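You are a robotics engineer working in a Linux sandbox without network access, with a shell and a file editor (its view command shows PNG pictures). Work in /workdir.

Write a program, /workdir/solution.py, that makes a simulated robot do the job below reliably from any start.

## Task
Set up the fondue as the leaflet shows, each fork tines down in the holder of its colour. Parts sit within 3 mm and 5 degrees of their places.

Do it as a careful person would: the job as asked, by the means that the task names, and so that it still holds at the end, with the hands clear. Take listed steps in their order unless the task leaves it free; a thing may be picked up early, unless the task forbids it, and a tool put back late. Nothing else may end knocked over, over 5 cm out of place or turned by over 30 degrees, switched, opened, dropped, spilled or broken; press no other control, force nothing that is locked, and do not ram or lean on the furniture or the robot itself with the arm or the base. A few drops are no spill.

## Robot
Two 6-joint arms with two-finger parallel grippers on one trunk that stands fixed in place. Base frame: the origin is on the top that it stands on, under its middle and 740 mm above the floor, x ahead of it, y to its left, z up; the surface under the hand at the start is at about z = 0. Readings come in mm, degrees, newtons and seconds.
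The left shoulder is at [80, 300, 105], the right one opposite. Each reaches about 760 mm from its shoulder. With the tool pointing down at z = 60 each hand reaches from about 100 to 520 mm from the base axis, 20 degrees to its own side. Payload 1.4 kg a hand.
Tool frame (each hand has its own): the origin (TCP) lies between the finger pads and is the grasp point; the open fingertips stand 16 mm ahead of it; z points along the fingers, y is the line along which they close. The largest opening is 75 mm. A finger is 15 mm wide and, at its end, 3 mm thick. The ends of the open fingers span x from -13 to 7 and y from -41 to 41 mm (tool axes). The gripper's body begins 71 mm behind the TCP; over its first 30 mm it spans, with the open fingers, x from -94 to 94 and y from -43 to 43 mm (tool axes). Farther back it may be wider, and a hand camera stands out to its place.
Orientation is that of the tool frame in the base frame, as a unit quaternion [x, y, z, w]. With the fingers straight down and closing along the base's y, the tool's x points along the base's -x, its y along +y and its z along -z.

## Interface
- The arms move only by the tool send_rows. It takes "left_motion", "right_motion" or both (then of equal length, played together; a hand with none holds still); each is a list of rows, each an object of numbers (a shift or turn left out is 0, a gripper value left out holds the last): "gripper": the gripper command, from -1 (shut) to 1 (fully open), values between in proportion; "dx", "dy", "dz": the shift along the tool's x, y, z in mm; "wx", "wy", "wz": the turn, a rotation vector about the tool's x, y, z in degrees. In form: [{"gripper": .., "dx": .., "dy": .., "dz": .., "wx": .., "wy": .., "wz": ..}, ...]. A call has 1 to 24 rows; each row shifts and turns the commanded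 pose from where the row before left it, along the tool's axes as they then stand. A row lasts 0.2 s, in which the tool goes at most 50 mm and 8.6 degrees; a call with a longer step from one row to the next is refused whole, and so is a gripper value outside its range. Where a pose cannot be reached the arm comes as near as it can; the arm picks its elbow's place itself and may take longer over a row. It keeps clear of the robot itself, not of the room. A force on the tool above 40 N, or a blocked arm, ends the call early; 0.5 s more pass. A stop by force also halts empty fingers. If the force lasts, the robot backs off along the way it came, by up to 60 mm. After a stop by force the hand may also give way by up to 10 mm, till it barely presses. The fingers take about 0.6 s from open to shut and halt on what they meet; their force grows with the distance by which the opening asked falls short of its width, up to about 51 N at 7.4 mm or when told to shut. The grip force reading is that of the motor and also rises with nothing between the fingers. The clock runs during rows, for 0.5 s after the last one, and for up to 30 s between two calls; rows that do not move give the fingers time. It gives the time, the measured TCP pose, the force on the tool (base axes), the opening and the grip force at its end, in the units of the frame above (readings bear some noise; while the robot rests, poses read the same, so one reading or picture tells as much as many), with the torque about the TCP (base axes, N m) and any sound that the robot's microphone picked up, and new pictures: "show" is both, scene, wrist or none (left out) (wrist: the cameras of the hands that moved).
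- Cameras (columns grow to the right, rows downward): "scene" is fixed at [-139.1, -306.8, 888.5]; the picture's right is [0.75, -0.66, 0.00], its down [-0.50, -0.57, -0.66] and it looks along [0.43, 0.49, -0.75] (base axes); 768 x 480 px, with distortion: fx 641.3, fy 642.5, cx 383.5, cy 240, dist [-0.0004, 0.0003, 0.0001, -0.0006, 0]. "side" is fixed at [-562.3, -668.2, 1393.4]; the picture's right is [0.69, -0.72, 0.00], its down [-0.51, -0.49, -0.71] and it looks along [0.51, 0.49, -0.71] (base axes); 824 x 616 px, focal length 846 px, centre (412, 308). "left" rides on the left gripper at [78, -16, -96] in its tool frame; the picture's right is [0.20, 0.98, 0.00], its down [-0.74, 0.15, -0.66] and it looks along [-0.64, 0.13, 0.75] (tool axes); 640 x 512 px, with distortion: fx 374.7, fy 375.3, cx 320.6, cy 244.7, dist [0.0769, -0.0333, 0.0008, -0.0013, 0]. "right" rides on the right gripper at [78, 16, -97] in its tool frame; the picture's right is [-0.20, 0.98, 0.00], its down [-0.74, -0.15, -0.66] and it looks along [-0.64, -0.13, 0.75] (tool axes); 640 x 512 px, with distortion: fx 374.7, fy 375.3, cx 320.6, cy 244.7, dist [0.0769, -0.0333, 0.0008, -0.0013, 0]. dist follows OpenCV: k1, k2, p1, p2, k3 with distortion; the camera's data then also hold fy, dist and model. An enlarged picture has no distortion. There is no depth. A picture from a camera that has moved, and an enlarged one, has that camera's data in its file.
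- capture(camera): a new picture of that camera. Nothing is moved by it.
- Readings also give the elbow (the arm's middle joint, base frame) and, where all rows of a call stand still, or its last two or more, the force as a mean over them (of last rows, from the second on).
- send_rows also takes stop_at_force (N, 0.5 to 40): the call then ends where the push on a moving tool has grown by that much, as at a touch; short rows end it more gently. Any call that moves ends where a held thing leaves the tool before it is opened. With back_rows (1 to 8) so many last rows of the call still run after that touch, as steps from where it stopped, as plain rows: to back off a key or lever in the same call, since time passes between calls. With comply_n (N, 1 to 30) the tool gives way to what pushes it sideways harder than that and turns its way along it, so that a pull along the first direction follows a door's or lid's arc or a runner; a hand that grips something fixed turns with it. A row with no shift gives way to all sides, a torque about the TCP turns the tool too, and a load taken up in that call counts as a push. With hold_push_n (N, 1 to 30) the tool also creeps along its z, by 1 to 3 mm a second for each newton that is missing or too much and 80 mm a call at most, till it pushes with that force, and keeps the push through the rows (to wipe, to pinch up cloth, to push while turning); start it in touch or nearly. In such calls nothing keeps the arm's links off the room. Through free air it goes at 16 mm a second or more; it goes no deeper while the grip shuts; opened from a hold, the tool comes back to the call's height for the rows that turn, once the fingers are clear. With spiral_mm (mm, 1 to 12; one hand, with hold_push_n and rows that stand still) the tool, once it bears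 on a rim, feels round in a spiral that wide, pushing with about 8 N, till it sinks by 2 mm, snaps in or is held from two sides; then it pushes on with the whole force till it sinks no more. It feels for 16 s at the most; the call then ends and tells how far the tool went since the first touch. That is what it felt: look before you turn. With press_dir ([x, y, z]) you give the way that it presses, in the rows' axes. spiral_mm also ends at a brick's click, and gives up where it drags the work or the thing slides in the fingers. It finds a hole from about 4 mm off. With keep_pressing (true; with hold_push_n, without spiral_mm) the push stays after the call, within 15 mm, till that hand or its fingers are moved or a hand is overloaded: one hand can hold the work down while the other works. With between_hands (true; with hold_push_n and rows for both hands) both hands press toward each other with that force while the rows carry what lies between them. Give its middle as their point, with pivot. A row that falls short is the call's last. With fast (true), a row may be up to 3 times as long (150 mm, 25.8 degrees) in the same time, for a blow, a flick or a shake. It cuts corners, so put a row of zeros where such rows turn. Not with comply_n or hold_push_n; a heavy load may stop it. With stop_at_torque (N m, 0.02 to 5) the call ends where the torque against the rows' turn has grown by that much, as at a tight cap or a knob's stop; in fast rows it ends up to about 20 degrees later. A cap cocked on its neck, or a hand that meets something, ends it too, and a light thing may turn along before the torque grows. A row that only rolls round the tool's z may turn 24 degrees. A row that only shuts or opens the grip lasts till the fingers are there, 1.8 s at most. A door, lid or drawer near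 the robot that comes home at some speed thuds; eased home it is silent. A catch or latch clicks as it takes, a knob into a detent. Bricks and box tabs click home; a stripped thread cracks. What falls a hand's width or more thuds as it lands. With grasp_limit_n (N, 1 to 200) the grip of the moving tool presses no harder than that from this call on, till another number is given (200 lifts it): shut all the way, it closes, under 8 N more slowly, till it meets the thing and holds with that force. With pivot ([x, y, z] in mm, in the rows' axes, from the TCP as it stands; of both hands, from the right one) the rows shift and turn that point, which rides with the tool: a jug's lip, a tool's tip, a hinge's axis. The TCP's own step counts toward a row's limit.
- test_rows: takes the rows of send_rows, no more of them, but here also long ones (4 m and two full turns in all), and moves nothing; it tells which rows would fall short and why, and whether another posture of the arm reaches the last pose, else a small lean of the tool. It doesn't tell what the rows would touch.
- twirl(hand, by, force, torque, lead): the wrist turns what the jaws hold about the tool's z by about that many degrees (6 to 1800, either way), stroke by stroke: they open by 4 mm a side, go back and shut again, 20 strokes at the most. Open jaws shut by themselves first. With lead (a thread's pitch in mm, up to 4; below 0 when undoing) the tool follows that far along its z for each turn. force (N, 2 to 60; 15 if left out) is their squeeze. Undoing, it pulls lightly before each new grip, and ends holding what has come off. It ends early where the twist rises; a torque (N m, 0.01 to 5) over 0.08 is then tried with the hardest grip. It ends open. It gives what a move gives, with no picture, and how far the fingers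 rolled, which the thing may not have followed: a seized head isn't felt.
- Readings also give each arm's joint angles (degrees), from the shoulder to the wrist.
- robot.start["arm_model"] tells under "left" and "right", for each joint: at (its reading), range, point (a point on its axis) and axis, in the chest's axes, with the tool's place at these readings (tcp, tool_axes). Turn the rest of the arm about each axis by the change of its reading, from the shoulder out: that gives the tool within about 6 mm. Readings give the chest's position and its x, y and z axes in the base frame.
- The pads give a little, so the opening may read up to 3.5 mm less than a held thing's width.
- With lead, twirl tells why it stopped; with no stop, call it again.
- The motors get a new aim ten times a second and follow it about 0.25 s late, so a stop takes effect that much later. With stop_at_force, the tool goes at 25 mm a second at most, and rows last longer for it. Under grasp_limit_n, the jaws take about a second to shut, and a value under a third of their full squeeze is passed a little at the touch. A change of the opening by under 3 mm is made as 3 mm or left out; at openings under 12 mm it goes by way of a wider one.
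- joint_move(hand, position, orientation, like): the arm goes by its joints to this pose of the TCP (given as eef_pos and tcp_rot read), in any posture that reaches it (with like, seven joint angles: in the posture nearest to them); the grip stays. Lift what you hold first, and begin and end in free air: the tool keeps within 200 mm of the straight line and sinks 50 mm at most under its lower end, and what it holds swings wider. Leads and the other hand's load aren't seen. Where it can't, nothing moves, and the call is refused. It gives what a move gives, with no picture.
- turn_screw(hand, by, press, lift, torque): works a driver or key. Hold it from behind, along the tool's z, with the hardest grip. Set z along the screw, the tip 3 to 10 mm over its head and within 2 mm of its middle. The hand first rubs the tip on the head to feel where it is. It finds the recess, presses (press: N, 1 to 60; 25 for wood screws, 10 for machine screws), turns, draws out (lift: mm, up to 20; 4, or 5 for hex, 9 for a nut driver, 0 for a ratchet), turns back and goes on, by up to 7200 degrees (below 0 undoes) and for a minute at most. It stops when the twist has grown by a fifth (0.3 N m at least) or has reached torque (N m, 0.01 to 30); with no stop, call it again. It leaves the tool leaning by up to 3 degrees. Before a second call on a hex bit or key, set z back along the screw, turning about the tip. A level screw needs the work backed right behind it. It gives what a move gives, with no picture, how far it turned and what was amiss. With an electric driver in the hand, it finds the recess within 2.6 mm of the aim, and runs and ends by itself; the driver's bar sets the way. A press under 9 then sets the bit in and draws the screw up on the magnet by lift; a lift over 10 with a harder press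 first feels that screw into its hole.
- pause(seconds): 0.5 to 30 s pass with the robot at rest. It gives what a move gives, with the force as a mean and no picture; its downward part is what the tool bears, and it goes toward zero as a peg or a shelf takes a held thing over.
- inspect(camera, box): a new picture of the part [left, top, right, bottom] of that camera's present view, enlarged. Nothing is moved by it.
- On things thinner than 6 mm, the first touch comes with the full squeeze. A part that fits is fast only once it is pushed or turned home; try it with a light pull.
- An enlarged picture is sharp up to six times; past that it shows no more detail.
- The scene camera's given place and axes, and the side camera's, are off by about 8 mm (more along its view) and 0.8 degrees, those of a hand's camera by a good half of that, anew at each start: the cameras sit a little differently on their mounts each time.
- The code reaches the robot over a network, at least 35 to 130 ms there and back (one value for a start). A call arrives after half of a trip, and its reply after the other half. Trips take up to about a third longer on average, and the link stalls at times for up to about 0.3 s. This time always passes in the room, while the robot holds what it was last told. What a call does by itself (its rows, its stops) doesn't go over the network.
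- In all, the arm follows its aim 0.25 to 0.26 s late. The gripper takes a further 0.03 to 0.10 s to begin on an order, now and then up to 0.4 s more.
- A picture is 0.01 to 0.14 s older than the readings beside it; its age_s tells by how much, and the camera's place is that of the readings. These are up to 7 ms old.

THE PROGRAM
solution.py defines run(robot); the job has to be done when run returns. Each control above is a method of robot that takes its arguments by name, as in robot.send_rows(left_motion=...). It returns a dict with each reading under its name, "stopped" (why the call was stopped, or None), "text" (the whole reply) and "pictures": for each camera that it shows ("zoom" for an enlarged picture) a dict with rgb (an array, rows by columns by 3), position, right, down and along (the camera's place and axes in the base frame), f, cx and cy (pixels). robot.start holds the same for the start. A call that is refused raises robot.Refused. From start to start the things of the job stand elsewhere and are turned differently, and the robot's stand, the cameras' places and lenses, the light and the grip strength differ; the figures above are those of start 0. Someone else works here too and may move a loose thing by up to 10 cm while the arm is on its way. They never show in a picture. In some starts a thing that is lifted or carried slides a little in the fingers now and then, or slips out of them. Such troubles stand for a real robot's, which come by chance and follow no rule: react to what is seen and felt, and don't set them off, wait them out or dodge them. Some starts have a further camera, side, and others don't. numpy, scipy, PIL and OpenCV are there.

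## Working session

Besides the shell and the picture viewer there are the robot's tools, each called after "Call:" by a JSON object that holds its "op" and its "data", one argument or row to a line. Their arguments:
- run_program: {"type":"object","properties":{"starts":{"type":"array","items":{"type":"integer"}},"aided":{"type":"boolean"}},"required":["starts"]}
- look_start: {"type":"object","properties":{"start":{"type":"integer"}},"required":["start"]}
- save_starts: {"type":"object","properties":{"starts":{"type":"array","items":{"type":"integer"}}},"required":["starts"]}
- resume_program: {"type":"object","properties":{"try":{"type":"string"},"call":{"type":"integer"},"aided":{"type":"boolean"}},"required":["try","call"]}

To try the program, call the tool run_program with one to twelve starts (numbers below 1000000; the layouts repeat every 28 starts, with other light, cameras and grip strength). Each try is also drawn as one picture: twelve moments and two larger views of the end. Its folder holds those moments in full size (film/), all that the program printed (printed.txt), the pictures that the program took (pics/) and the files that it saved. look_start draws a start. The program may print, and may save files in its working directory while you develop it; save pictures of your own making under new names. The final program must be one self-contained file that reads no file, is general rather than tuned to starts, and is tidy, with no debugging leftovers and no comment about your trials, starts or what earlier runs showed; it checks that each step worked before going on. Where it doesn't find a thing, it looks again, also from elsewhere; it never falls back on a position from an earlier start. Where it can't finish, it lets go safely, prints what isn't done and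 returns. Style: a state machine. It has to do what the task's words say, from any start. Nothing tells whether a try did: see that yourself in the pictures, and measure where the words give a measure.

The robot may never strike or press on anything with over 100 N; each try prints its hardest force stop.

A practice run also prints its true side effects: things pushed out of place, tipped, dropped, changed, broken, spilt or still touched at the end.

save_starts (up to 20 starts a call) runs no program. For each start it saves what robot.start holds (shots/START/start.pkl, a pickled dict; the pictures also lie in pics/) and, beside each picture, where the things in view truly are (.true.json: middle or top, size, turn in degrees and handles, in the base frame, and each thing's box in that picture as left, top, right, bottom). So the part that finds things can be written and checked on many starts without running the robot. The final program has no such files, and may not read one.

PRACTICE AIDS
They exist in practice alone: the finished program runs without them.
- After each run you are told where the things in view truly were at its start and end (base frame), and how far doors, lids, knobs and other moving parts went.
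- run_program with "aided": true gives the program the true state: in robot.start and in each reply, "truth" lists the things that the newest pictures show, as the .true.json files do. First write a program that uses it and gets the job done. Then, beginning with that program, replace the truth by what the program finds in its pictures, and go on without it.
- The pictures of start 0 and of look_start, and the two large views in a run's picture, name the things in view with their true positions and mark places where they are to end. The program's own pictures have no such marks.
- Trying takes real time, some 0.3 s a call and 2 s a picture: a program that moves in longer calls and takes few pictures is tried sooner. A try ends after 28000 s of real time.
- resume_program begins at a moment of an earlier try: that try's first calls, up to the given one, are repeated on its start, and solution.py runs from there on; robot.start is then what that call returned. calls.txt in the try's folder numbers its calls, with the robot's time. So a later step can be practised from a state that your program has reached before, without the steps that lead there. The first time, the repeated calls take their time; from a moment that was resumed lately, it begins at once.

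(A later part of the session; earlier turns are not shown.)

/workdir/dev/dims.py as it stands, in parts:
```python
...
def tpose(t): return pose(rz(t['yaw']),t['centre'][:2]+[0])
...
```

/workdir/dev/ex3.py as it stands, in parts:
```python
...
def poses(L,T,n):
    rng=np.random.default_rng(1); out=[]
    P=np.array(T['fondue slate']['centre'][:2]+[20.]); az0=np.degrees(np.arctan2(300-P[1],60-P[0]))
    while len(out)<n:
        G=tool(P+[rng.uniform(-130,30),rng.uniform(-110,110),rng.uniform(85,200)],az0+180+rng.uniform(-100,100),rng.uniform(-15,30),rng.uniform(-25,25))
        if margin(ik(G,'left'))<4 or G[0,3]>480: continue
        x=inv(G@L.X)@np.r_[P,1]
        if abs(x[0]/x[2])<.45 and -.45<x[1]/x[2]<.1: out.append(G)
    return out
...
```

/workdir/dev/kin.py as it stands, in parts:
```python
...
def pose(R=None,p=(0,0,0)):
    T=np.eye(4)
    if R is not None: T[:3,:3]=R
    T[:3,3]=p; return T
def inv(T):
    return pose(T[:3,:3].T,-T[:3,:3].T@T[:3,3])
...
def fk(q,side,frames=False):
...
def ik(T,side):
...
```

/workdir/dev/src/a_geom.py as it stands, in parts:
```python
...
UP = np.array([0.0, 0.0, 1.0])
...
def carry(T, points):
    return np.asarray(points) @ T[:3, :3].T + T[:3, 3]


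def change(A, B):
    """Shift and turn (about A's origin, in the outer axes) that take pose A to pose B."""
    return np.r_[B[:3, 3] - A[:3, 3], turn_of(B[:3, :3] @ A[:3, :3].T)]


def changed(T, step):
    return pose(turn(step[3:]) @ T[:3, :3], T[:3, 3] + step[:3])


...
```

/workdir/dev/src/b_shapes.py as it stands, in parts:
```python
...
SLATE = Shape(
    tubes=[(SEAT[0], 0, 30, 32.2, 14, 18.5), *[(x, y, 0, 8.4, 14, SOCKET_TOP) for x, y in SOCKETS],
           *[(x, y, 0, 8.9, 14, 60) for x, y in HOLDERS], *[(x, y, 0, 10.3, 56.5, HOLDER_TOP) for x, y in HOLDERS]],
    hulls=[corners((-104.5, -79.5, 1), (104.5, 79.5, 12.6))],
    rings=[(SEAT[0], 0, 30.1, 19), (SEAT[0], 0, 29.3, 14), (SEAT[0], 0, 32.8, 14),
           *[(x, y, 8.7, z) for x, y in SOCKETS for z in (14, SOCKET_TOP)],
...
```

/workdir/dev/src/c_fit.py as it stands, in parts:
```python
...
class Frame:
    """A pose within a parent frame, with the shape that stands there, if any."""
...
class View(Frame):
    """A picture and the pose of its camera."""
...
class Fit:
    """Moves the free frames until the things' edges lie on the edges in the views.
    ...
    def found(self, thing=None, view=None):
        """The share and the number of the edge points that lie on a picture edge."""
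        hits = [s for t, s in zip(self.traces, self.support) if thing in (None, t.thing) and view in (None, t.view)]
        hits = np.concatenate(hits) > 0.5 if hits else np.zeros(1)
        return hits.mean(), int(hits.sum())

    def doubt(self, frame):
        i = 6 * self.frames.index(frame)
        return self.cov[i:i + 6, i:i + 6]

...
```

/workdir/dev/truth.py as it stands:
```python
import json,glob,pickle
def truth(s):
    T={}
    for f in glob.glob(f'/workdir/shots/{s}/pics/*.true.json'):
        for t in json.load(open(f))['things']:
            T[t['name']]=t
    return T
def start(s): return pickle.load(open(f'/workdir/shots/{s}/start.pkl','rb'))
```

View /workdir/start0/pics/000_scene.png

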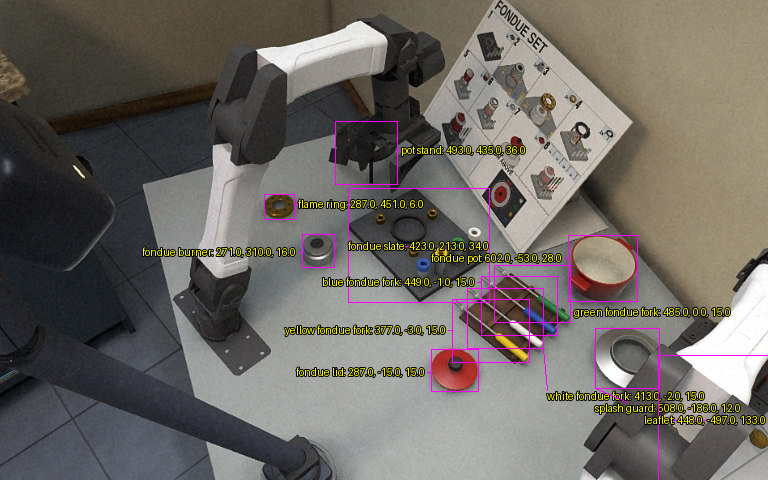

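View /workdir/start0/pics/000_left.png

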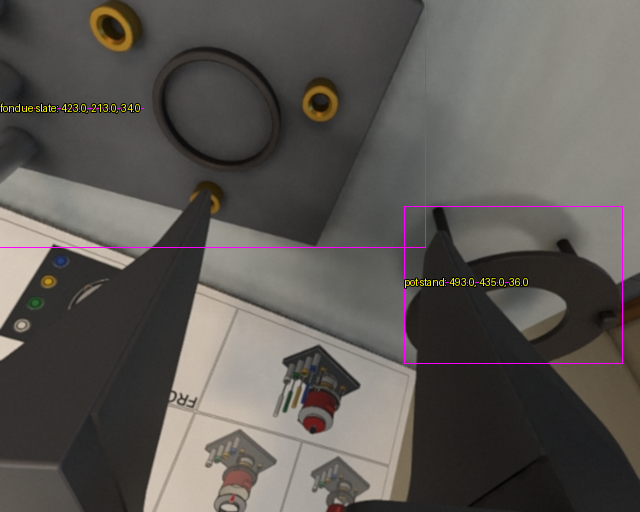

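```bash
cd /workdir/dev; cat > k1.py <<'EOF'
from dims import *
import kin
exec(open('/workdir/dev/src/b_shapes.py').read())
out={}
for s in (0,2,8):
    L=pickle.load(open(f'../runs/007_start{s}/log.pkl','rb'))
    T0=tpose(truth(s)['fondue slate']); print(s,truth(s)['fondue slate']['centre'],truth(s)['fondue slate']['yaw'])
    rows=[]
    for l in L:
        v=View(l['pic']); t=Frame(T0,SLATE)
        # hide the finger region crudely
        F=Fit([v],[t],{t:[12,12,12,3,3,3]},starts=60)
        F=Fit([v],[t],{t:[2,2,2,1,1,1]},starts=10)
        rel=inv(v.world)@t.T
        rows.append(dict(tag=l['tag'],q=l['q'],T=l['T'],cmd=l['cmd'],rel=rel,cov=F.doubt(t),found=F.found(),X=inv(l['T'])@v.world,slate=t.T,F=l['F'],M=l['M']))
        if l['tag']=='big': print(l['q'].round(0),change(T0,t.T).round(1),np.round(F.found(),2),np.sqrt(np.diag(F.doubt(t))).round(2))
    out[s]=rows
pickle.dump(out,open('k1.pkl','wb'))
EOF
time python k1.py
```

```text
0 [423.0, 213.0, 34.0] -94.0
[ 39.  10.  81.  80. 111.  78.] [-3.5 14.8 14.4  3.5  1.5 -1.9] [  0.59 261.  ] [0.32 0.37 0.41 0.16 0.22 0.15]
[ 12.  -6. 104.  72. 100.  47.] [-12.6   6.5   3.2   2.4   2.8  -1.9] [  0.75 228.  ] [0.4  0.2  0.45 0.21 0.18 0.19]
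[18.  8. 94. 77. 93. 48.] [-7.6  6.1  8.9  2.3  2.7 -2.2] [  0.71 340.  ] [0.22 0.12 0.26 0.12 0.16 0.09]
[ -5.  -1.  89.  82.  81. -39.] [-18.7   6.4   1.8   1.3   3.5  -2. ] [  0.61 268.  ] [0.37 0.44 0.55 0.31 0.23 0.19]
[ 15.  -9. 119.  42.  90.  10.] [-9.8  9.9  2.2  2.4  2.5 -1.2] [  0.73 329.  ] [0.24 0.11 0.18 0.13 0.11 0.16]
[ 3. 25. 76. 83. 77. 79.] [-8.2  5.2 10.3  1.6  2.9 -2.2] [  0.68 263.  ] [0.1  0.17 0.28 0.17 0.18 0.09]
[  8.  12.  95.  72.  89. -15.] [-8.8  6.8  8.2  1.9  3.  -2.2] [  0.72 384.  ] [0.16 0.14 0.19 0.19 0.15 0.12]
[ 31.  -4.  98.  65.  88. -11.] [-4.7 17.7  8.6  2.6  1.7 -1.5] [  0.69 212.  ] [0.47 0.18 0.46 0.23 0.21 0.2 ]
[  9.   6. 100.  76.  89.  57.] [-8.5  3.6  6.5  2.   3.  -2.2] [  0.69 269.  ] [0.2  0.15 0.3  0.14 0.15 0.11]
[34.  8. 94. 73. 92.  5.] [-0.  12.  13.9  2.7  1.7 -2.2] [  0.71 281.  ] [0.42 0.19 0.4  0.18 0.18 0.16]
[19. 11. 95. 76. 89. 36.] [-5.8  5.2 10.1  2.2  2.6 -2.4] [  0.75 352.  ] [0.26 0.13 0.28 0.12 0.16 0.1 ]
[30. 10. 78. 83. 98. 69.] [-6.1 14.2 12.4  3.1  1.8 -2. ] [  0.58 262.  ] [0.3  0.31 0.46 0.17 0.24 0.13]
[12.  2. 96. 83. 89. 99.] [-9.   5.3  6.9  2.2  3.1 -2.1] [  0.79 244.  ] [0.16 0.29 0.5  0.23 0.26 0.12]
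[ 12.  30.  67.  82.  84. -58.] [-6.8 10.8 12.4  1.9  3.  -2.3] [  0.74 364.  ] [0.1  0.18 0.21 0.18 0.15 0.1 ]
[ 14.  13.  93.  64. 108.  40.] [-10.4   4.3   8.3   2.6   2.9  -2. ] [  0.75 259.  ] [0.28 0.21 0.35 0.19 0.18 0.18]
[  20.   10.   97.   73.  102. -111.] [-3.6  7.2 10.5  2.8  3.1 -2.3] [  0.64 341.  ] [0.09 0.12 0.23 0.2  0.2  0.08]
[16. 10. 83. 82. 90. -2.] [-10.3  11.1   8.6   2.2   2.8  -2. ] [  0.73 323.  ] [0.23 0.15 0.33 0.23 0.19 0.14]
[27. 10. 85. 79. 92. 16.] [-4.9 13.8 12.   2.7  2.  -1.9] [  0.76 334.  ] [0.3  0.17 0.36 0.17 0.19 0.13]
[14.  1. 98. 75. 93. 48.] [-9.8  8.4  6.3  2.4  2.6 -1.8] [  0.73 323.  ] [0.26 0.12 0.3  0.12 0.17 0.11]
[18.  8. 89. 81. 92. 23.] [-9.2  7.7  8.7  2.3  2.6 -2.4] [  0.73 335.  ] [0.27 0.14 0.32 0.16 0.2  0.12]
[ 20.  -2. 107.  65.  93.  36.] [-7.2  7.7  7.2  2.6  2.3 -2. ] [  0.75 340.  ] [0.3  0.14 0.29 0.14 0.16 0.12]
[ -3.  11.  96.  71.  73. -78.] [-9.5  7.6  5.1  1.1  3.4 -2.2] [  0.62 340.  ] [0.13 0.29 0.25 0.18 0.17 0.1 ]
[  23.   24.   73.   82.   92. -100.] [-1.6 12.5 14.5  2.7  2.8 -2.4] [  0.74 289.  ] [0.16 0.22 0.37 0.3  0.19 0.14]
[33. 11. 88. 79. 91.  7.] [-1.2 11.3 13.8  2.5  1.9 -2.2] [  0.69 283.  ] [0.41 0.19 0.45 0.2  0.21 0.14]
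[  18.   17.   81.   82.   97. -103.] [-5.3 12.1 11.2  2.6  3.1 -2.1] [  0.68 306.  ] [0.12 0.22 0.33 0.26 0.23 0.11]
[ 19.   2. 100.  77.  91.  75.] [-5.9  5.1  8.2  2.5  2.5 -2.3] [  0.63 301.  ] [0.24 0.15 0.3  0.13 0.16 0.1 ]
2 [316.0, 226.0, 34.0] 9.0
[ 16. -29. 120.  79. 100.  47.] [ 7.1  5.   3.2  1.2 -1.2 -0.2] [  0.77 317.  ] [0.35 0.12 0.34 0.21 0.21 0.11]
[15.  9. 99. 78. 91. 15.] [ 4.5  3.3  0.1  1.  -0.8 -0.4] [  0.68 338.  ] [0.17 0.09 0.25 0.2  0.23 0.09]
[ 8. 14. 87. 82. 82. 49.] [ 2.4  4.6 -0.9  0.7 -0.9 -0.5] [  0.77 364.  ] [0.11 0.12 0.26 0.23 0.22 0.1 ]
[ 24. -14. 115.  79.  92.  52.] [ 6.9  1.7  2.8  0.8 -1.3 -0.4] [  0.66 317.  ] [0.29 0.15 0.34 0.25 0.22 0.11]
[ 16.  -7. 102.  82.  89. -59.] [ 7.4  1.4  1.2  1.3 -0.9 -0.1] [  0.66 295.  ] [0.15 0.18 0.32 0.2  0.27 0.14]
[ 19. -34. 134.  52.  90.  12.] [ 7.5  2.2  5.4  0.9 -1.3  0.5] [  0.76 350.  ] [0.3  0.09 0.2  0.15 0.14 0.1 ]
[  2.   2. 105.  78.  78.  75.] [ 0.5  5.3 -1.8  1.3 -0.9 -0.5] [  0.74 365.  ] [0.1  0.11 0.24 0.19 0.2  0.1 ]
[  8. -11. 118.  72.  89. -17.] [ 5.3  2.2  0.5  1.5 -0.8 -0.4] [  0.57 321.  ] [0.19 0.16 0.31 0.23 0.22 0.1 ]
[ 11. -17. 120.  78.  89.  56.] [ 3.4  3.3  0.9  1.1 -0.9 -0.6] [  0.66 293.  ] [0.21 0.12 0.28 0.24 0.23 0.11]
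[ 47. -11. 113.  74.  93.  16.] [ 9.7 -4.7  5.1  0.  -1.5 -0.3] [  0.85 382.  ] [0.34 0.14 0.31 0.19 0.17 0.11]
[ 25. -11. 117.  76.  89.  40.] [ 5.1  0.7  2.3  0.6 -1.1 -0.4] [  0.58 280.  ] [0.3  0.17 0.35 0.27 0.21 0.13]
[ 14.   5. 100.  74.  84. -59.] [ 6.   0.3  0.2  1.2 -1.  -0.2] [  0.67 319.  ] [0.1  0.14 0.21 0.15 0.18 0.1 ]
[ 18. -10. 117.  64. 108.  41.] [ 6.5  3.9  2.9  1.2 -1.4  0. ] [  0.77 366.  ] [0.24 0.13 0.23 0.14 0.17 0.11]
[  26.  -13.  119.   75.  102. -108.] [ 3.7 -2.4  2.8  1.2 -1.3 -0.5] [  0.65 316.  ] [0.12 0.13 0.24 0.16 0.16 0.1 ]
[ 21. -13. 105.  83.  91.  -0.] [ 8.5  1.9  2.5  1.  -0.9 -0.2] [  0.72 316.  ] [0.28 0.15 0.4  0.3  0.27 0.14]
[ 37. -11. 105.  80.  92.  22.] [10.5 -1.3  4.1  0.4 -1.4 -0.1] [  0.69 305.  ] [0.34 0.18 0.41 0.29 0.25 0.13]
[ 19. -22. 116.  80.  93.  49.] [ 7.3  4.2  2.7  0.9 -1.2 -0.1] [  0.73 324.  ] [0.31 0.14 0.35 0.24 0.24 0.12]
[ 24. -14. 110.  82.  92.  26.] [ 7.5  0.5  2.4  0.7 -1.1 -0.5] [  0.65 292.  ] [0.33 0.15 0.4  0.32 0.28 0.13]
[14.  3. 95. 82. 90. 38.] [ 5.8  4.5  0.7  0.9 -0.8 -0.2] [  0.74 324.  ] [0.17 0.14 0.31 0.25 0.26 0.12]
[ 28. -24. 124.  71.  94.  41.] [ 8.1  1.7  4.4  0.6 -1.5  0.1] [  0.65 302.  ] [0.37 0.15 0.32 0.26 0.2  0.14]
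[ -7. -11. 118.  73.  73. -85.] [ 2.2  2.  -1.4  1.7 -0.3 -0.3] [  0.74 352.  ] [0.16 0.25 0.23 0.14 0.19 0.16]
[ 29.   0. 102.  77.  92. -97.] [ 5.5 -2.1  2.8  1.1 -1.3 -0.4] [  0.76 292.  ] [0.11 0.14 0.26 0.19 0.17 0.1 ]
[ 46.  -8. 108.  78.  91.  16.] [ 8.3 -4.6  4.2  0.  -1.2 -0.3] [  0.73 319.  ] [0.35 0.17 0.37 0.26 0.21 0.13]
[  22.   -7.  106.   81.   97. -101.] [ 5.3  1.   2.2  1.4 -1.2 -0.2] [  0.67 308.  ] [0.12 0.16 0.3  0.2  0.17 0.11]
[ 26. -20. 118.  81.  92.  79.] [ 5.8  0.9  3.6  0.7 -1.3 -0.4] [  0.69 337.  ] [0.26 0.15 0.32 0.24 0.24 0.09]
[  9.   2.  96.  76.  89. -28.] [ 6.9  3.3  0.4  1.3 -1.   0. ] [  0.72 279.  ] [0.21 0.18 0.35 0.21 0.29 0.17]
8 [286.0, 222.0, 34.0] -95.0
[ 23. -35. 122.  83. 100.  51.] [-2.8  3.5 -5.2 -0.8  1.2  1.1] [  0.79 300.  ] [0.31 0.12 0.3  0.13 0.17 0.12]
[ 18.   3. 106.  77.  90.  16.] [-2.7  1.6 -2.9 -1.   1.4  1.7] [  0.73 364.  ] [0.14 0.09 0.21 0.14 0.15 0.09]
[10.  8. 94. 82. 82. 47.] [-5.7 -0.2 -1.9 -0.9  1.5  1.7] [  0.76 261.  ] [0.12 0.15 0.34 0.19 0.24 0.11]
[ 29. -20. 119.  80.  92.  54.] [-4.   4.9 -4.8 -0.8  1.4  1.5] [  0.74 362.  ] [0.25 0.11 0.32 0.13 0.18 0.09]
[ 24. -41. 137.  56.  92.  15.] [ 0.9 -0.1 -4.7 -1.3  1.3  0.8] [  0.75 331.  ] [0.24 0.11 0.19 0.14 0.12 0.16]
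[  3.  -4. 111.  79.  78.  74.] [-6.4 -0.7 -2.1 -0.9  1.6  1.7] [  0.71 255.  ] [0.11 0.19 0.33 0.19 0.19 0.1 ]
[ 12. -18. 123.  74.  89. -16.] [ 0.8 -0.5 -3.6 -1.3  1.2  1.3] [  0.69 350.  ] [0.19 0.15 0.23 0.25 0.18 0.14]
[ 15. -23. 124.  80.  89.  57.] [-5.1  2.2 -4.9 -0.8  1.4  1.4] [  0.7 297. ] [0.22 0.13 0.31 0.14 0.16 0.12]
[ 54. -14. 116.  75.  93.  21.] [-2.9  3.8 -6.4 -0.7  1.8  1.3] [  0.79 328.  ] [0.36 0.14 0.34 0.16 0.19 0.14]
[ 17.  -1. 106.  74.  84. -59.] [-1.2 -4.8 -3.2 -1.5  1.7  1.5] [  0.77 350.  ] [0.1  0.2  0.26 0.23 0.19 0.11]
[ 22. -17. 122.  66. 108.  41.] [-0.5  3.  -3.2 -1.   0.9  0.9] [  0.77 276.  ] [0.22 0.11 0.27 0.15 0.15 0.12]
[  31.  -19.  123.   77.  102. -105.] [-4.4 -2.7 -6.  -0.8  2.1  1.3] [  0.7 340. ] [0.1  0.14 0.27 0.25 0.22 0.1 ]
[ 43. -15. 108.  80.  93.  26.] [-3.8  3.3 -6.3 -0.8  1.7  1.5] [  0.8 350. ] [0.28 0.15 0.35 0.17 0.2  0.12]
[ 24. -27. 119.  82.  94.  52.] [-3.8  3.3 -5.4 -0.8  1.4  1.4] [  0.79 342.  ] [0.27 0.13 0.32 0.14 0.17 0.11]
[ 17.  -2. 101.  82.  90.  39.] [-4.5  0.9 -3.3 -1.1  1.4  1.5] [  0.79 325.  ] [0.15 0.12 0.3  0.16 0.2  0.11]
[ 35. -30. 126.  74.  95.  45.] [-2.5  3.9 -5.9 -0.7  1.4  1.3] [  0.74 326.  ] [0.32 0.14 0.3  0.14 0.18 0.13]
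[ -7. -18. 123.  76.  73. -88.] [ 1.2 -6.9 -0.9 -1.7  1.5  1.5] [  0.71 374.  ] [0.15 0.34 0.28 0.17 0.18 0.11]
[ 33.  -5. 107.  78.  92. -96.] [-5.3 -3.5 -4.4 -0.9  2.1  1.4] [  0.82 316.  ] [0.15 0.22 0.35 0.29 0.21 0.13]
[ 53. -11. 111.  79.  91.  20.] [-4.5  4.  -6.3 -0.6  1.9  1.3] [  0.72 300.  ] [0.36 0.16 0.42 0.2  0.2  0.14]
[ 27. -13. 112.  82.  97. -99.] [-4.4 -2.9 -4.7 -0.6  2.   1.4] [  0.71 319.  ] [0.12 0.16 0.32 0.29 0.27 0.11]
[ 32. -25. 122.  82.  91.  83.] [-6.9  4.5 -6.1 -0.5  1.7  1.3] [  0.76 365.  ] [0.23 0.13 0.29 0.11 0.18 0.09]
[ 11.  -4. 102.  76.  89. -29.] [ 0.4 -4.3 -2.2 -1.5  1.3  1.1] [  0.79 305.  ] [0.15 0.2  0.31 0.26 0.19 0.13]
[ 38. -26. 114.  80.  91.   6.] [-2.3  0.8 -6.5 -0.9  1.7  1.1] [  0.82 331.  ] [0.31 0.14 0.36 0.22 0.2  0.17]
[  9. -31. 122.  72.  93.  29.] [-0.2  0.3 -4.3 -1.1  0.9  1. ] [  0.77 262.  ] [0.28 0.12 0.29 0.18 0.19 0.16]
[37. -5. 99. 79. 93. 41.] [-4.3  3.  -4.9 -0.9  1.6  1.4] [  0.78 346.  ] [0.21 0.17 0.35 0.14 0.21 0.1 ]
[ 28. -28. 115.  81.  90. -17.] [-2.1 -1.9 -5.7 -1.1  1.7  1. ] [  0.76 316.  ] [0.27 0.17 0.35 0.29 0.22 0.18]
real	0m33.559s
user	0m43.252s
sys	0m0.614s
```

```bash
cd /workdir/dev; cat > k2.py <<'EOF'
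from dims import *
import kin
from scipy.optimize import least_squares
R=pickle.load(open('k1.pkl','rb'))
def torque(q):
    A,B,C,E,F,G=kin.fk(q,'left',True)
    ms=[(1.47,carry(B,[0,0,132])),(0.98,carry(C,[-55,0,122])),(0.47,carry(E,[0,0,50])),(0.4,carry(F,[0,0,40])),(0.8,carry(G,[-40,0,-95]))]
    ax=[(B,1),(C,1),(E,1),(F,0),(G@pose(None,(-44,0,0)),2)]
    sg=[1,1,1,-1,-1]
    return np.r_[0,[sg[i]*sum(m*9.81e-3*np.cross(p-T[:3,3],-UP)@T[:3,k] for m,p in ms[i:]) for i,(T,k) in enumerate(ax)]]
def model(r,x,use):
    q=r['q']; dq=x[0:6]+x[6:12]*r['tau']+x[12:18]*(q-[15,0,100,75,90,0])/100+x[30:36]*r['dir']
    base=kin.fk(q,'left'); T=kin.fk(q+dq,'left')@inv(base)@r['T']
    return T@changed(r['X'],x[18:24])
for s,rows in R.items():
    T0=tpose(truth(s)['fondue slate'])
    prev=None
    for r in rows:
        r['tau']=torque(r['q']); r['dir']=np.zeros(6) if prev is None else np.sign(r['q']-prev['q'])*(abs(r['q']-prev['q'])>.15); prev=r
    for name,sig in (('offs',[2]*6+[0]*6+[0]*6+[4,4,4,.4,.4,.4]+[.4,.4,1,.05,.05,.4]+[0]*6),
                     ('offs+comp',[2]*6+[1]*6+[0]*6+[4,4,4,.4,.4,.4]+[.4,.4,1,.05,.05,.4]+[0]*6),
                     ('offs+comp+scale',[2]*6+[1]*6+[1]*6+[4,4,4,.4,.4,.4]+[.4,.4,1,.05,.05,.4]+[0]*6),
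                     ('offs+comp+lash',[2]*6+[1]*6+[0]*6+[4,4,4,.4,.4,.4]+[.4,.4,1,.05,.05,.4]+[.5]*6),
                     ('offs+comp+base',[2]*6+[1]*6+[0]*6+[4,4,4,.4,.4,.4]+[5,5,5,2,2,2]+[0]*6)):
        sig=np.array(sig,float); use=sig>0
        big=[r for r in rows if r['tag']=='big']
        def errs(y,rr):
            x=np.zeros(36); x[use]=y
            return np.array([change(model(r,x,use)@r['rel'],changed(T0,x[24:30])) for r in rr])
        W=[np.linalg.inv(np.linalg.cholesky(r['cov']+np.diag([.2,.2,.2,.05,.05,.05])**2)) for r in big]
        f=lambda y:np.r_[np.concatenate([w@e for w,e in zip(W,errs(y,big))]),y/sig[use]]
        o=least_squares(f,np.zeros(use.sum())); x=np.zeros(36); x[use]=o.x
        print(s,name,'chi',(2*o.cost/len(big)/6).round(2),'res',errs(o.x,big).std(0),'\n   ',*[x[i:i+6] for i in range(0,36,6) if use[i]])
EOF
time python k2.py
```

```text
0 offs chi 5.96 res [0.41 0.77 0.66 0.14 0.14 0.1 ] 
    [-0.49 -0.91  1.77 -3.96 -1.9   1.62] [-2.26 -0.46  8.7  -0.21  0.04  0.13] [ 7.47 -1.74 -0.15 -0.31  0.23 -0.3 ]
0 offs+comp chi 4.68 res [0.42 0.87 0.33 0.14 0.16 0.1 ] 
    [-0.51 -2.44  3.12 -4.2  -1.94  1.58] [ 0.    0.11 -0.1   0.28  1.06 -0.12] [-2.44 -0.6  10.3  -0.26  0.1   0.13] [ 5.46 -1.26 -1.41 -0.34  0.15 -0.33]
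0 offs+comp+scale chi 3.32 res [0.42 0.68 0.36 0.15 0.18 0.22] 
    [-0.49 -3.65  4.38 -3.5  -1.92  1.58] [ 0.    0.16 -0.31  0.39  1.05 -0.06] [ 1.68  0.13 -0.11 -1.16 -0.12 -0.02] [-2.41 -0.76 12.62 -0.3   0.1   0.1 ] [ 2.23 -0.49  0.03 -0.3   0.12 -0.35]
0 offs+comp+lash chi 4.1 res [0.38 0.8  0.3  0.13 0.14 0.08] 
    [-0.52 -2.53  3.62 -4.3  -1.96  1.53] [ 0.    0.12 -0.17  0.3   0.81 -0.05] [-2.55 -0.66 10.04 -0.27  0.11  0.11] [ 5.45 -1.26 -1.41 -0.35  0.15 -0.36] [-0.01 -0.04 -0.01 -0.02 -0.08 -0.06]
0 offs+comp+base chi 1.92 res [0.34 0.66 0.3  0.08 0.08 0.1 ] 
    [-0.56 -0.65  1.59 -4.14 -2.04  1.44] [ 0.    0.05  0.    0.4   1.14 -0.1 ] [-2.64 -0.42 12.86 -0.19  0.16  0.07] [ 8.8  -2.52 -7.35 -0.44  0.69 -0.4 ]
2 offs chi 3.31 res [0.64 0.58 0.37 0.14 0.16 0.12] 
    [-1.15 -0.09 -0.12  1.15 -1.69  0.57] [ 2.6  -1.57 -3.3  -0.2  -0.2   0.1 ] [-2.65  0.46  5.55 -0.13  0.13  1.31]
2 offs+comp chi 2.69 res [0.55 0.59 0.27 0.15 0.1  0.12] 
    [-1.17 -0.35 -0.23  1.19 -1.69  0.54] [ 0.    0.04  0.01  0.7   1.26 -0.  ] [ 2.57 -1.68  1.67 -0.22 -0.16  0.08] [-2.55  0.42  1.1  -0.13  0.1   1.31]
2 offs+comp+scale chi 2.45 res [0.52 0.56 0.25 0.14 0.1  0.13] 
    [-1.16  0.12 -1.14  1.   -1.69  0.44] [ 0.    0.    0.16  0.6   1.73 -0.06] [-0.6   0.6   0.29  0.75  0.69  0.05] [ 2.54 -1.67  0.94 -0.2  -0.13  0.07] [-1.62  0.17  0.87 -0.13  0.11  1.26]
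2 offs+comp+lash chi 1.76 res [0.4  0.42 0.25 0.15 0.07 0.11] 
    [-1.15 -0.16 -0.32  1.4  -1.67  0.42] [ 0.    0.03 -0.03  0.57  1.02  0.04] [ 2.53 -1.57  1.25 -0.17 -0.15  0.07] [-2.24  0.36  2.16 -0.11  0.13  1.2 ] [-0.09 -0.03  0.   -0.04 -0.09 -0.02]
2 offs+comp+base chi 1.92 res [0.52 0.53 0.25 0.09 0.1  0.12] 
    [-0.8   0.14 -0.2   1.28 -1.79  0.42] [ 0.    0.05  0.01  0.65  1.54 -0.08] [ 2.55 -1.47  1.38 -0.15 -0.16  0.06] [-4.82 -1.27 -0.84 -0.15  0.79  0.84]
8 offs chi 2.19 res [0.45 0.48 0.43 0.16 0.15 0.11] 
    [ 0.67 -0.25  0.51 -1.23  1.21 -0.67] [ 1.71 -3.72 -7.64 -0.17  0.24  0.02] [ 0.81 -0.31  1.94 -0.07  0.22  0.12]
8 offs+comp chi 1.82 res [0.41 0.45 0.29 0.17 0.14 0.11] 
    [ 0.66 -0.63  1.12 -1.46  1.17 -0.67] [-0.    0.06 -0.06  0.49  0.45 -0.05] [ 1.67 -3.85 -5.53 -0.21  0.25  0.03] [ 0.65 -0.25 -0.81 -0.1   0.18  0.11]
8 offs+comp+scale chi 1.71 res [0.37 0.43 0.26 0.18 0.16 0.11] 
    [ 0.64 -0.5   0.64 -0.93  1.14 -0.68] [ 0.    0.04 -0.07  0.49  0.87 -0.03] [ 0.02  0.84  0.41 -0.43 -0.11 -0.05] [ 1.66 -4.01 -3.72 -0.24  0.27  0.02] [ 0.56 -0.22 -0.4  -0.1   0.18  0.13]
8 offs+comp+lash chi 1.29 res [0.27 0.34 0.26 0.17 0.13 0.1 ] 
    [ 0.68 -0.62  0.97 -1.21  1.17 -0.63] [ 0.    0.06 -0.08  0.44  0.33 -0.03] [ 1.56 -3.87 -5.   -0.22  0.27  0.04] [ 0.8  -0.3  -0.32 -0.09  0.18  0.12] [-0.04  0.05  0.04 -0.04 -0.08 -0.02]
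8 offs+comp+base chi 1.32 res [0.38 0.42 0.25 0.1  0.09 0.12] 
    [ 0.49  0.31  0.77 -1.59  1.1  -0.71] [ 0.    0.04 -0.01  0.62  1.22 -0.09] [ 1.42 -3.45 -3.18 -0.11  0.33  0.04] [ 0.44  0.21 -6.28  0.04  0.99  0.21]
real	0m14.296s
user	0m14.343s
sys	0m0.080s
```

```bash
cd /workdir/dev; cat > k3.py <<'EOF'
from dims import *
import kin
R=pickle.load(open('k1.pkl','rb'))
for s in (0,8):
  rows=R[s]
  for r in rows[:25]:
    print(r['tag'],'cmd',(r['cmd'][:3,3]-rows[0]['cmd'][:3,3]).round(1),'err',change(r['cmd'],r['T']).round(1),'dq',(r['q']-kin.ik(r['cmd'],'left')).round(1),'seen',change(rows[0]['slate'],r['slate']).round(1)[:3],r['F'])
  print(np.array([change(r['cmd'],r['T']) for r in rows if r['tag']=='big']).std(0),np.array([change(r['cmd'],r['T']) for r in rows if r['tag']=='big']).mean(0))
EOF
python k3.py; head -c 1500 ../runs/007_start0/calls.txt
```

```text
big cmd [0. 0. 0.] err [-0.4 -2.3  0.2 -0.5 -0.  -0.7] dq [ 0.2 -0.1  0.2 -0.6 -0.4 -0.6] seen [0. 0. 0.] [-4.1, 3.7, -3.9]
small0 cmd [2. 0. 0.] err [-0.8 -1.9  0.6 -0.6 -0.  -0.5] dq [ 0.1 -0.3  0.4 -0.5 -0.4 -0.3] seen [0.5 1.3 0.3] [-3.8, 3.5, -3.4]
small0 cmd [4. 0. 0.] err [-1.1 -1.5 -0.2 -0.4  0.1 -0.2] dq [ 0.1 -0.3  0.5 -0.5 -0.4 -0.1] seen [0.3 1.  0.3] [-4.8, 3.3, -3.1]
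small0 cmd [6. 0. 0.] err [-0.7 -0.5 -0.3 -0.4 -0.   0.2] dq [-0.1 -0.3  0.6 -0.4 -0.3  0.1] seen [0.4 0.8 0.2] [-4.3, 3.6, -4.0]
small0 cmd [4. 0. 0.] err [ 0.6 -1.5  0.1 -0.4 -0.  -0. ] dq [-0.1 -0.   0.2 -0.5 -0.4 -0.1] seen [-0.  -0.4  0.3] [1.9, -1.5, 0.5]
small0 cmd [2. 0. 0.] err [ 0.8 -1.3 -0.9 -0.4  0.1 -0.3] dq [-0.1  0.   0.3 -0.5 -0.4 -0.3] seen [-0.2 -0.9  0.7] [5.4, -3.2, 3.0]
small0 cmd [0. 0. 0.] err [ 0.4 -2.  -0.4 -0.4  0.1 -0.5] dq [-0.   0.1  0.2 -0.6 -0.4 -0.6] seen [ 0.2 -0.7  0.4] [5.5, -3.1, 3.5]
small0 cmd [-2.  0.  0.] err [ 1.  -2.6 -0.3 -0.4  0.1 -0.7] dq [-0.1  0.2 -0.  -0.6 -0.5 -0.7] seen [-0.1 -0.9  0.4] [5.1, -3.9, 3.0]
small0 cmd [0. 0. 0.] err [-0.1 -1.3 -0.6 -0.4  0.1 -0.4] dq [-0.  -0.1  0.4 -0.6 -0.4 -0.5] seen [0.3 0.4 0.4] [1.1, 0.1, -0.4]
small1 cmd [0. 2. 0.] err [ 0.2 -1.6 -0.7 -0.4  0.1 -0.3] dq [ 0.1  0.1  0.2 -0.4 -0.4 -0.2] seen [0.4 1.  0.5] [3.6, -4.2, 3.0]
small1 cmd [0. 4. 0.] err [-0.6 -1.8 -0.6 -0.4  0.2 -0. ] dq [ 0.1  0.   0.2 -0.2 -0.3  0.1] seen [0.  0.2 0.2] [-2.0, 1.6, -3.5]
small1 cmd [0. 6. 0.] err [-0.4 -1.7 -0.2 -0.4  0.1  0.2] dq [ 0.1  0.1  0.  -0.1 -0.3  0.4] seen [0.3 0.8 0. ] [2.8, -4.6, 3.0]
small1 cmd [0. 4. 0.] err [-1.3 -1.1 -0.6 -0.3  0.1 -0. ] dq [ 0.  -0.1  0.4 -0.2 -0.3  0.1] seen [-0.1 -0.7 -0.3] [-1.9, 2.3, -2.8]
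small1 cmd [0. 2. 0.] err [-0.5 -1.  -0.1 -0.4  0.  -0.2] dq [ 0.1 -0.2  0.4 -0.4 -0.4 -0.2] seen [-0.1 -1.  -0. ] [-4.6, 3.6, -2.9]
small1 cmd [0. 0. 0.] err [-0.4 -0.7 -0.3 -0.3  0.  -0.4] dq [-0.  -0.2  0.5 -0.6 -0.4 -0.4] seen [-0.  -1.  -0.1] [-3.3, 5.0, -4.1]
small1 cmd [ 0. -2.  0.] err [-0.6 -2.  -0.2 -0.4 -0.  -0.4] dq [ 0.1 -0.3  0.5 -0.6 -0.4 -0.4] seen [ 0.2 -0.8  0.3] [-2.8, 5.6, -3.8]
small1 cmd [0. 0. 0.] err [-0.  -2.7 -0.1 -0.5 -0.  -0.2] dq [ 0.2 -0.   0.2 -0.5 -0.3 -0.1] seen [0.3 0.9 0.4] [1.9, -3.1, 2.2]
small2 cmd [0. 0. 2.] err [-0.  -2.  -1.  -0.4  0.  -0.2] dq [ 0.1 -0.1  0.5 -0.7 -0.3 -0.1] seen [0.7 1.1 0.4] [-2.4, 1.4, -3.3]
small2 cmd [0. 0. 4.] err [ 0.1 -1.9 -0.2 -0.6 -0.1 -0.2] dq [ 0.1 -0.2  0.4 -0.6 -0.3 -0.1] seen [0.4 1.2 0.4] [-5.5, 3.4, -3.5]
small2 cmd [0. 0. 6.] err [ 0.4 -1.9 -0.2 -0.6 -0.1 -0.2] dq [ 0.1 -0.2  0.4 -0.7 -0.3 -0.1] seen [0.4 1.7 0.2] [-4.9, 3.3, -4.7]
small2 cmd [0. 0. 4.] err [-0.4 -1.5  0.5 -0.4  0.  -0.2] dq [ 0.1 -0.1  0.1 -0.2 -0.3 -0.1] seen [0.  1.4 0. ] [1.6, -1.7, 2.5]
small2 cmd [0. 0. 2.] err [-1.3 -0.8  0.9 -0.1  0.3 -0.1] dq [ 0.1  0.1 -0.1  0.2 -0.3 -0.1] seen [0.7 1.3 0.2] [-0.1, -2.6, 3.1]
small2 cmd [0. 0. 0.] err [-1.8 -0.3 -0.8  0.1  0.6 -0.2] dq [ 0.1  0.1  0.2  0.2 -0.3 -0.1] seen [0.5 0.3 0.4] [4.5, -3.7, 3.2]
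small2 cmd [ 0.  0. -2.] err [-1.3 -0.6 -0.6  0.   0.5 -0.2] dq [ 0.1  0.2 -0.   0.2 -0.3 -0.1] seen [0.6 0.6 0.4] [2.4, -3.1, 4.5]
small2 cmd [0. 0. 0.] err [-0.7 -1.3 -0.9 -0.1  0.2 -0.1] dq [ 0.1  0.1  0.3 -0.3 -0.3 -0.1] seen [0.4 0.4 0.5] [-1.2, 1.6, -4.1]
[1.34 1.2  0.62 0.34 0.37 0.44] [-0.26  0.41 -0.46  0.05 -0.06 -0.14]
big cmd [0. 0. 0.] err [ 1.1 -2.7  0.2 -0.6 -0.4 -0.7] dq [ 0.5 -0.1  0.2 -0.6 -0.4 -0.1] seen [0. 0. 0.] [2.0, 0.5, 1.9]
small0 cmd [2. 0. 0.] err [ 0.1 -1.9 -0.2 -0.4 -0.1 -0.1] dq [ 0.2 -0.1  0.2 -0.3 -0.3  0.3] seen [0.6 1.2 0.2] [-2.0, -0.6, -3.4]
small0 cmd [4. 0. 0.] err [-1.2 -1.5 -0.8 -0.3  0.3  0.2] dq [ 0.3  0.   0.3 -0.  -0.3  0.6] seen [0.7 1.2 0.3] [-1.8, -1.1, -4.1]
small0 cmd [6. 0. 0.] err [-2.4 -1.6 -0.2 -0.3  0.3  0.2] dq [ 0.6 -0.3  0.3  0.3 -0.2  0.8] seen [0.6 0.3 0.2] [-1.4, 1.4, -3.7]
small0 cmd [4. 0. 0.] err [-0.9 -1.7  0.2 -0.3  0.   0.1] dq [ 0.3 -0.2  0.2 -0.  -0.3  0.5] seen [ 0.2 -0.1  0.2] [0.9, -0.2, 1.4]
small0 cmd [2. 0. 0.] err [ 0.2 -2.5  0.7 -0.6 -0.2 -0.3] dq [ 0.5 -0.2  0.  -0.3 -0.3  0.2] seen [0.2 0.3 0.1] [2.8, 0.3, 1.3]
small0 cmd [0. 0. 0.] err [ 0.8 -2.8  1.  -0.6 -0.4 -0.6] dq [ 0.6 -0.  -0.  -0.4 -0.4 -0.1] seen [0.1 0.2 0.1] [1.9, 0.2, 1.6]
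small0 cmd [-2.  0.  0.] err [ 0.6 -1.7  0.7 -0.6 -0.4 -0.6] dq [ 0.2 -0.2  0.  -0.4 -0.5 -0.5] seen [0.4 0.4 0.4] [2.2, 1.8, -1.3]
small0 cmd [0. 0. 0.] err [-1.  -1.6  0.2 -0.5 -0.1 -0.5] dq [ 0.4 -0.3  0.2 -0.1 -0.4 -0.1] seen [ 0.4  0.9 -0. ] [-1.9, 0.7, -2.0]
small1 cmd [0. 2. 0.] err [-0.2 -1.2  0.2 -0.4  0.   0.4] dq [ 0.  -0.1  0.1 -0.1 -0.2  0.5] seen [ 0.5  1.1 -0.1] [-2.2, -0.7, -0.3]
small1 cmd [0. 4. 0.] err [-0.  -0.4  0.9 -0.2 -0.2  0.4] dq [-0.1 -0.1  0.  -0.  -0.1  0.4] seen [0.7 0.7 0.3] [0.4, -1.8, 2.3]
small1 cmd [0. 6. 0.] err [-0.4  0.6  0.4 -0.1 -0.1  0.6] dq [-0.2 -0.2  0.1 -0.   0.1  0.3] seen [0.7 0.5 0.1] [0.5, -1.7, 1.0]
small1 cmd [0. 4. 0.] err [-0.7  0.7  0.1 -0.   0.  -0.5] dq [-0.2 -0.3  0.2 -0.  -0.1 -0.6] seen [ 0.4 -0.2  0.2] [-0.1, 1.5, -0.4]
small1 cmd [0. 2. 0.] err [-0.8 -0.2 -0.4 -0.1  0.3 -0.6] dq [ 0.  -0.1  0.3 -0.1 -0.2 -0.5] seen [0.5 0.  0.3] [-1.4, 2.4, -3.5]
small1 cmd [0. 0. 0.] err [-0.7 -0.5 -0.7 -0.2  0.3 -0.5] dq [-0.  -0.   0.3 -0.1 -0.4 -0.6] seen [ 0.9 -0.2  0.7] [-1.1, 1.0, -3.4]
small1 cmd [ 0. -2.  0.] err [-1.  -0.4 -0.3 -0.3  0.3 -0.5] dq [-0.2 -0.1  0.3 -0.2 -0.5 -0.8] seen [0.1 0.2 0.2] [-0.8, 1.7, 0.2]
small1 cmd [0. 0. 0.] err [-0.3 -1.4  0.1 -0.3  0.2 -0.1] dq [ 0.2  0.1  0.1 -0.1 -0.4  0.1] seen [0.7 1.2 0.1] [-2.2, -0.6, -3.5]
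small2 cmd [0. 0. 2.] err [ 0.3 -1.9 -0.5 -0.4  0.  -0.2] dq [ 0.3 -0.   0.3 -0.4 -0.4  0.1] seen [0.4 0.7 0.3] [-0.4, -0.6, -3.2]
small2 cmd [0. 0. 4.] err [ 0.5 -2.1  0.1 -0.4 -0.2 -0.3] dq [ 0.3  0.   0.1 -0.4 -0.4  0.1] seen [0.4 0.6 0.1] [-0.3, -0.1, -4.2]
small2 cmd [0. 0. 6.] err [-0.2 -2.   0.6 -0.4 -0.1 -0.3] dq [ 0.4 -0.1  0.1 -0.2 -0.4  0.1] seen [0.  0.3 0.2] [-1.2, 1.5, -5.2]
small2 cmd [0. 0. 4.] err [-1.1 -1.6  1.  -0.3  0.2 -0.3] dq [ 0.4  0.  -0.1  0.2 -0.4  0.1] seen [ 0.1 -0.1 -0.1] [1.1, 0.1, 2.7]
small2 cmd [0. 0. 2.] err [-2.2 -0.5  1.2 -0.2  0.4 -0. ] dq [ 0.1  0.1 -0.2  0.6 -0.4  0.1] seen [0.6 1.4 0.3] [1.5, -2.0, 2.7]
small2 cmd [0. 0. 0.] err [-0.8 -0.7  0.5 -0.3  0.4  0.1] dq [-0.   0.2 -0.1  0.2 -0.4  0.1] seen [ 0.6  0.4 -0. ] [0.1, -0.7, -0.2]
small2 cmd [ 0.  0. -2.] err [-2.1 -0.5  1.  -0.2  0.4 -0. ] dq [ 0.1 -0.1 -0.1  0.5 -0.4  0.1] seen [ 0.2  0.2 -0. ] [1.5, -0.9, 3.3]
small2 cmd [0. 0. 0.] err [-1.8 -0.8 -0.7 -0.2  0.4 -0. ] dq [ 0.2 -0.   0.3  0.1 -0.4  0.1] seen [ 0.2 -0.1  0.1] [-1.0, 2.0, -2.8]
[1.95 1.33 1.07 0.34 0.42 0.55] [ 0.16 -0.41  0.12 -0.04 -0.03 -0.09]
1 1.2 s send_rows
2 3.1 s send_rows
3 4.7 s send_rows
4 5.9 s send_rows
5 7.0 s send_rows
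6 8.2 s send_rows
7 9.3 s send_rows
8 10.5 s send_rows
9 11.7 s send_rows
10 12.8 s send_rows
11 14.0 s send_rows
12 15.2 s send_rows
13 16.4 s send_rows
14 17.6 s send_rows
15 18.8 s send_rows
16 19.9 s send_rows
17 21.1 s send_rows
18 22.3 s send_rows
19 23.4 s send_rows
20 24.6 s send_rows
21 25.8 s send_rows
22 26.9 s send_rows
23 28.1 s send_rows
24 29.2 s send_rows
25 30.4 s send_rows
26 31.6 s send_rows
27 32.7 s send_rows
28 34.3 s send_rows
29 36.3 s send_rows
30 37.4 s send_rows
31 38.6 s send_rows
32 39.8 s send_rows
33 40.9 s send_rows
34 42.1 s send_rows
35 43.2 s send_rows
36 44.4 s send_rows
37 45.6 s send_rows
38 46.7 s send_rows
39 47.9 s send_rows
40 49.1 s send_rows
41 50.2 s send_rows
42 51.4 s send_rows
43 52.5 s send_rows
44 53.7 s send_rows
45 54.9 s send_rows
46 56.0 s send_rows
47 57.2 s send_rows
48 58.4 s send_rows
49 59.5 s send_rows
50 60.7 s send_rows
51 61.9 s send_rows
52 63.0 s send_rows
53 64.2 s send_rows
54 65.2 s send_rows
55 67.1 s send_rows
56 69.7 s send_rows
57 71.5 s send_rows
58 73.2 s send_rows
59 75.2 s send_rows
60 78.5 s send_rows
61 80.5 s send_rows
62 84.1 s send_rows
63 86.0 s send_rows
64 87.6 s send_rows
65 89.3 s send_rows
66 92.8 s send_rows
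67 94.8 s send_rows
68 97.7 s send_rows
69 99.7 s send_rows
70 101.7 s send_rows
71 103.4 s send_rows
72 104.8 s send_rows
73 106.5 s send_rows
74 108.7 s send_rows
75 110.8 s send_rows
76 116.0 s
```

```bash
cd /workdir/dev; cat > k4.py <<'EOF'
exec(open('k2.py').read().split("for s,rows in R.items():")[0])
def jac(q):
    T=kin.fk(q,'left'); return np.array([change(T,kin.fk(q+1e-3*e,'left'))/1e-3 for e in np.eye(6)]).T
for s,rows in R.items():
    T0=tpose(truth(s)['fondue slate']); prev=None; lash=np.zeros(6)
    for r in rows:
        r['tau']=torque(r['q']); J=jac(r['q']); r['q2']=kin.ik(r['T'],'left')
        r['ext']=J[:3].T@r['F']/1000/RAD+J[3:].T@r['M']
        if prev is not None: lash=np.clip(lash+(r['q2']-prev['q2'])/.1,-1,1)
        r['lash']=lash; prev=r
    if s==0: print(np.array([np.r_[r['ext'],r['lash']] for r in rows[:14]]))
    for name in('none','ext','sign','lash'):
        sig=np.array([2]*6+[0,.1,.1,1,1,0]+[0]*6+[4,4,4,.4,.4,.4]+[5,5,5,2,2,2]+[0 if name=='none' else .5]*6,float); use=sig>0
        for r in rows: r['dir']={'none':0*r['q'],'ext':r['ext'],'sign':np.tanh(r['ext']/[.5,.5,.5,.1,.1,.1]),'lash':r['lash']}[name]
        big=rows
        def errs(y,rr):
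            x=np.zeros(36); x[use]=y
            return np.array([change(model(r,x,use)@r['rel'],changed(T0,x[24:30])) for r in rr])
        W=[np.linalg.inv(np.linalg.cholesky(r['cov']+np.diag([.2,.2,.2,.05,.05,.05])**2)) for r in big]
        f=lambda y:np.r_[np.concatenate([w@e for w,e in zip(W,errs(y,big))]),y/sig[use]]
        o=least_squares(f,np.zeros(use.sum())); x=np.zeros(36); x[use]=o.x
        print(s,name,'chi',(2*o.cost/len(big)/6).round(2),'res',errs(o.x,big).std(0),x[6:12],x[24:30],x[30:])
EOF
time python k4.py
```

```text
[[-0.17  0.78  2.04  1.4  -0.08 -0.26  0.    0.    0.    0.    0.    0.  ]
 [-0.24  0.66  1.84  1.31 -0.07 -0.19 -1.    1.   -1.    0.94 -0.34 -0.23]
 [ 0.01  0.57  1.93  1.5  -0.15 -0.24 -1.    1.   -1.    1.   -0.17  0.54]
 [-0.2   0.83  2.09  1.43 -0.11 -0.2  -1.    1.   -1.   -0.29  0.5   0.49]
 [ 0.06 -0.04 -0.64 -0.66 -0.09  0.13  1.    1.   -1.    1.    0.81  0.54]
 [-0.14 -0.54 -2.02 -1.64  0.11  0.26  1.   -1.    1.   -1.   -0.21 -0.75]
 [-0.19 -0.67 -2.13 -1.63  0.13  0.26  1.   -1.    1.    0.58  0.09  0.34]
 [ 0.1  -0.51 -2.05 -1.68  0.    0.28  1.   -1.    1.   -0.14 -0.44  0.77]
 [-0.19  0.2  -0.02 -0.17  0.04 -0.01 -1.   -0.7   1.   -0.19  0.04  1.  ]
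 [ 0.45 -0.56 -1.84 -1.41 -0.21  0.27 -1.   -1.    1.   -1.   -0.13 -0.24]
 [-0.04  0.87  1.39  0.68 -0.15 -0.11 -1.   -1.    1.    0.43 -0.73  0.37]
 [ 0.72 -0.57 -1.75 -1.3  -0.37  0.27 -1.   -1.    1.   -0.56  0.06  0.07]
 [-0.23  0.65  1.29  0.77 -0.01 -0.16  1.   -0.53  1.   -0.74  0.26  0.49]
 [-0.06  0.49  1.89  1.51 -0.09 -0.29  1.    1.   -1.   -0.39  0.89  1.  ]]
0 none chi 1.87 res [0.34 0.77 0.29 0.06 0.06 0.11] [0.   0.03 0.01 0.31 0.94 0.  ] [ 9.07 -5.49 -7.28 -0.43  0.8  -0.76] [0. 0. 0. 0. 0. 0.]
0 ext chi 1.38 res [0.31 0.6  0.31 0.09 0.07 0.1 ] [0.   0.04 0.02 0.26 0.55 0.  ] [ 9.29 -4.7  -6.83 -0.44  0.81 -0.65] [ 0.02  0.07 -0.03  0.03  0.53 -0.05]
0 sign chi 1.4 res [0.31 0.61 0.31 0.08 0.07 0.1 ] [0.   0.04 0.02 0.26 0.53 0.  ] [ 9.46 -4.57 -6.86 -0.44  0.79 -0.62] [ 0.03  0.02 -0.02  0.02  0.1   0.  ]
0 lash chi 0.88 res [0.26 0.45 0.23 0.05 0.06 0.07] [0.   0.03 0.02 0.22 0.56 0.  ] [10.45 -2.66 -5.65 -0.4   0.76 -0.36] [-0.1  -0.03 -0.01 -0.01 -0.07 -0.04]
2 none chi 1.97 res [0.41 0.6  0.24 0.09 0.12 0.11] [0.   0.05 0.04 0.67 2.15 0.  ] [-6.29 -3.94 -1.3  -0.23  1.02  0.21] [0. 0. 0. 0. 0. 0.]
2 ext chi 1.19 res [0.38 0.4  0.23 0.1  0.12 0.09] [0.   0.05 0.06 0.61 2.08 0.  ] [-5.46 -2.47 -0.87 -0.23  0.99  0.51] [ 0.21  0.11 -0.03  0.02  0.32 -0.2 ]
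2 sign chi 1.22 res [0.38 0.42 0.23 0.1  0.11 0.08] [0.   0.05 0.07 0.6  2.1  0.  ] [-5.33 -2.29 -0.77 -0.24  0.98  0.56] [ 0.17 -0.    0.01 -0.01  0.06 -0.02]
2 lash chi 0.83 res [0.32 0.32 0.22 0.09 0.1  0.08] [0.   0.02 0.06 0.45 1.6  0.  ] [-4.73 -1.51  0.14 -0.13  1.11  0.71] [-0.13 -0.01  0.   -0.02 -0.09 -0.01]
8 none chi 1.93 res [0.35 0.58 0.19 0.09 0.07 0.13] [0.   0.05 0.04 0.67 2.14 0.  ] [ 0.06 -0.43 -5.72 -0.05  1.09  0.01] [0. 0. 0. 0. 0. 0.]
8 ext chi 1.46 res [0.32 0.46 0.19 0.1  0.08 0.12] [0.   0.05 0.05 0.68 2.03 0.  ] [-0.06 -0.39 -5.64 -0.05  1.08 -0.03] [ 0.26  0.07 -0.01  0.01  0.27 -0.27]
8 sign chi 1.46 res [0.33 0.46 0.2  0.1  0.07 0.12] [0.   0.05 0.05 0.67 2.05 0.  ] [-0.02 -0.39 -5.67 -0.05  1.08 -0.02] [ 0.15  0.02 -0.   -0.01  0.06 -0.04]
8 lash chi 1.0 res [0.29 0.38 0.17 0.08 0.05 0.1 ] [0.   0.02 0.08 0.43 1.7  0.  ] [ 1.34  0.39 -3.79 -0.02  1.05  0.29] [-0.12  0.01  0.   -0.03 -0.06 -0.04]
real	0m39.466s
user	0m49.010s
sys	0m0.064s
```

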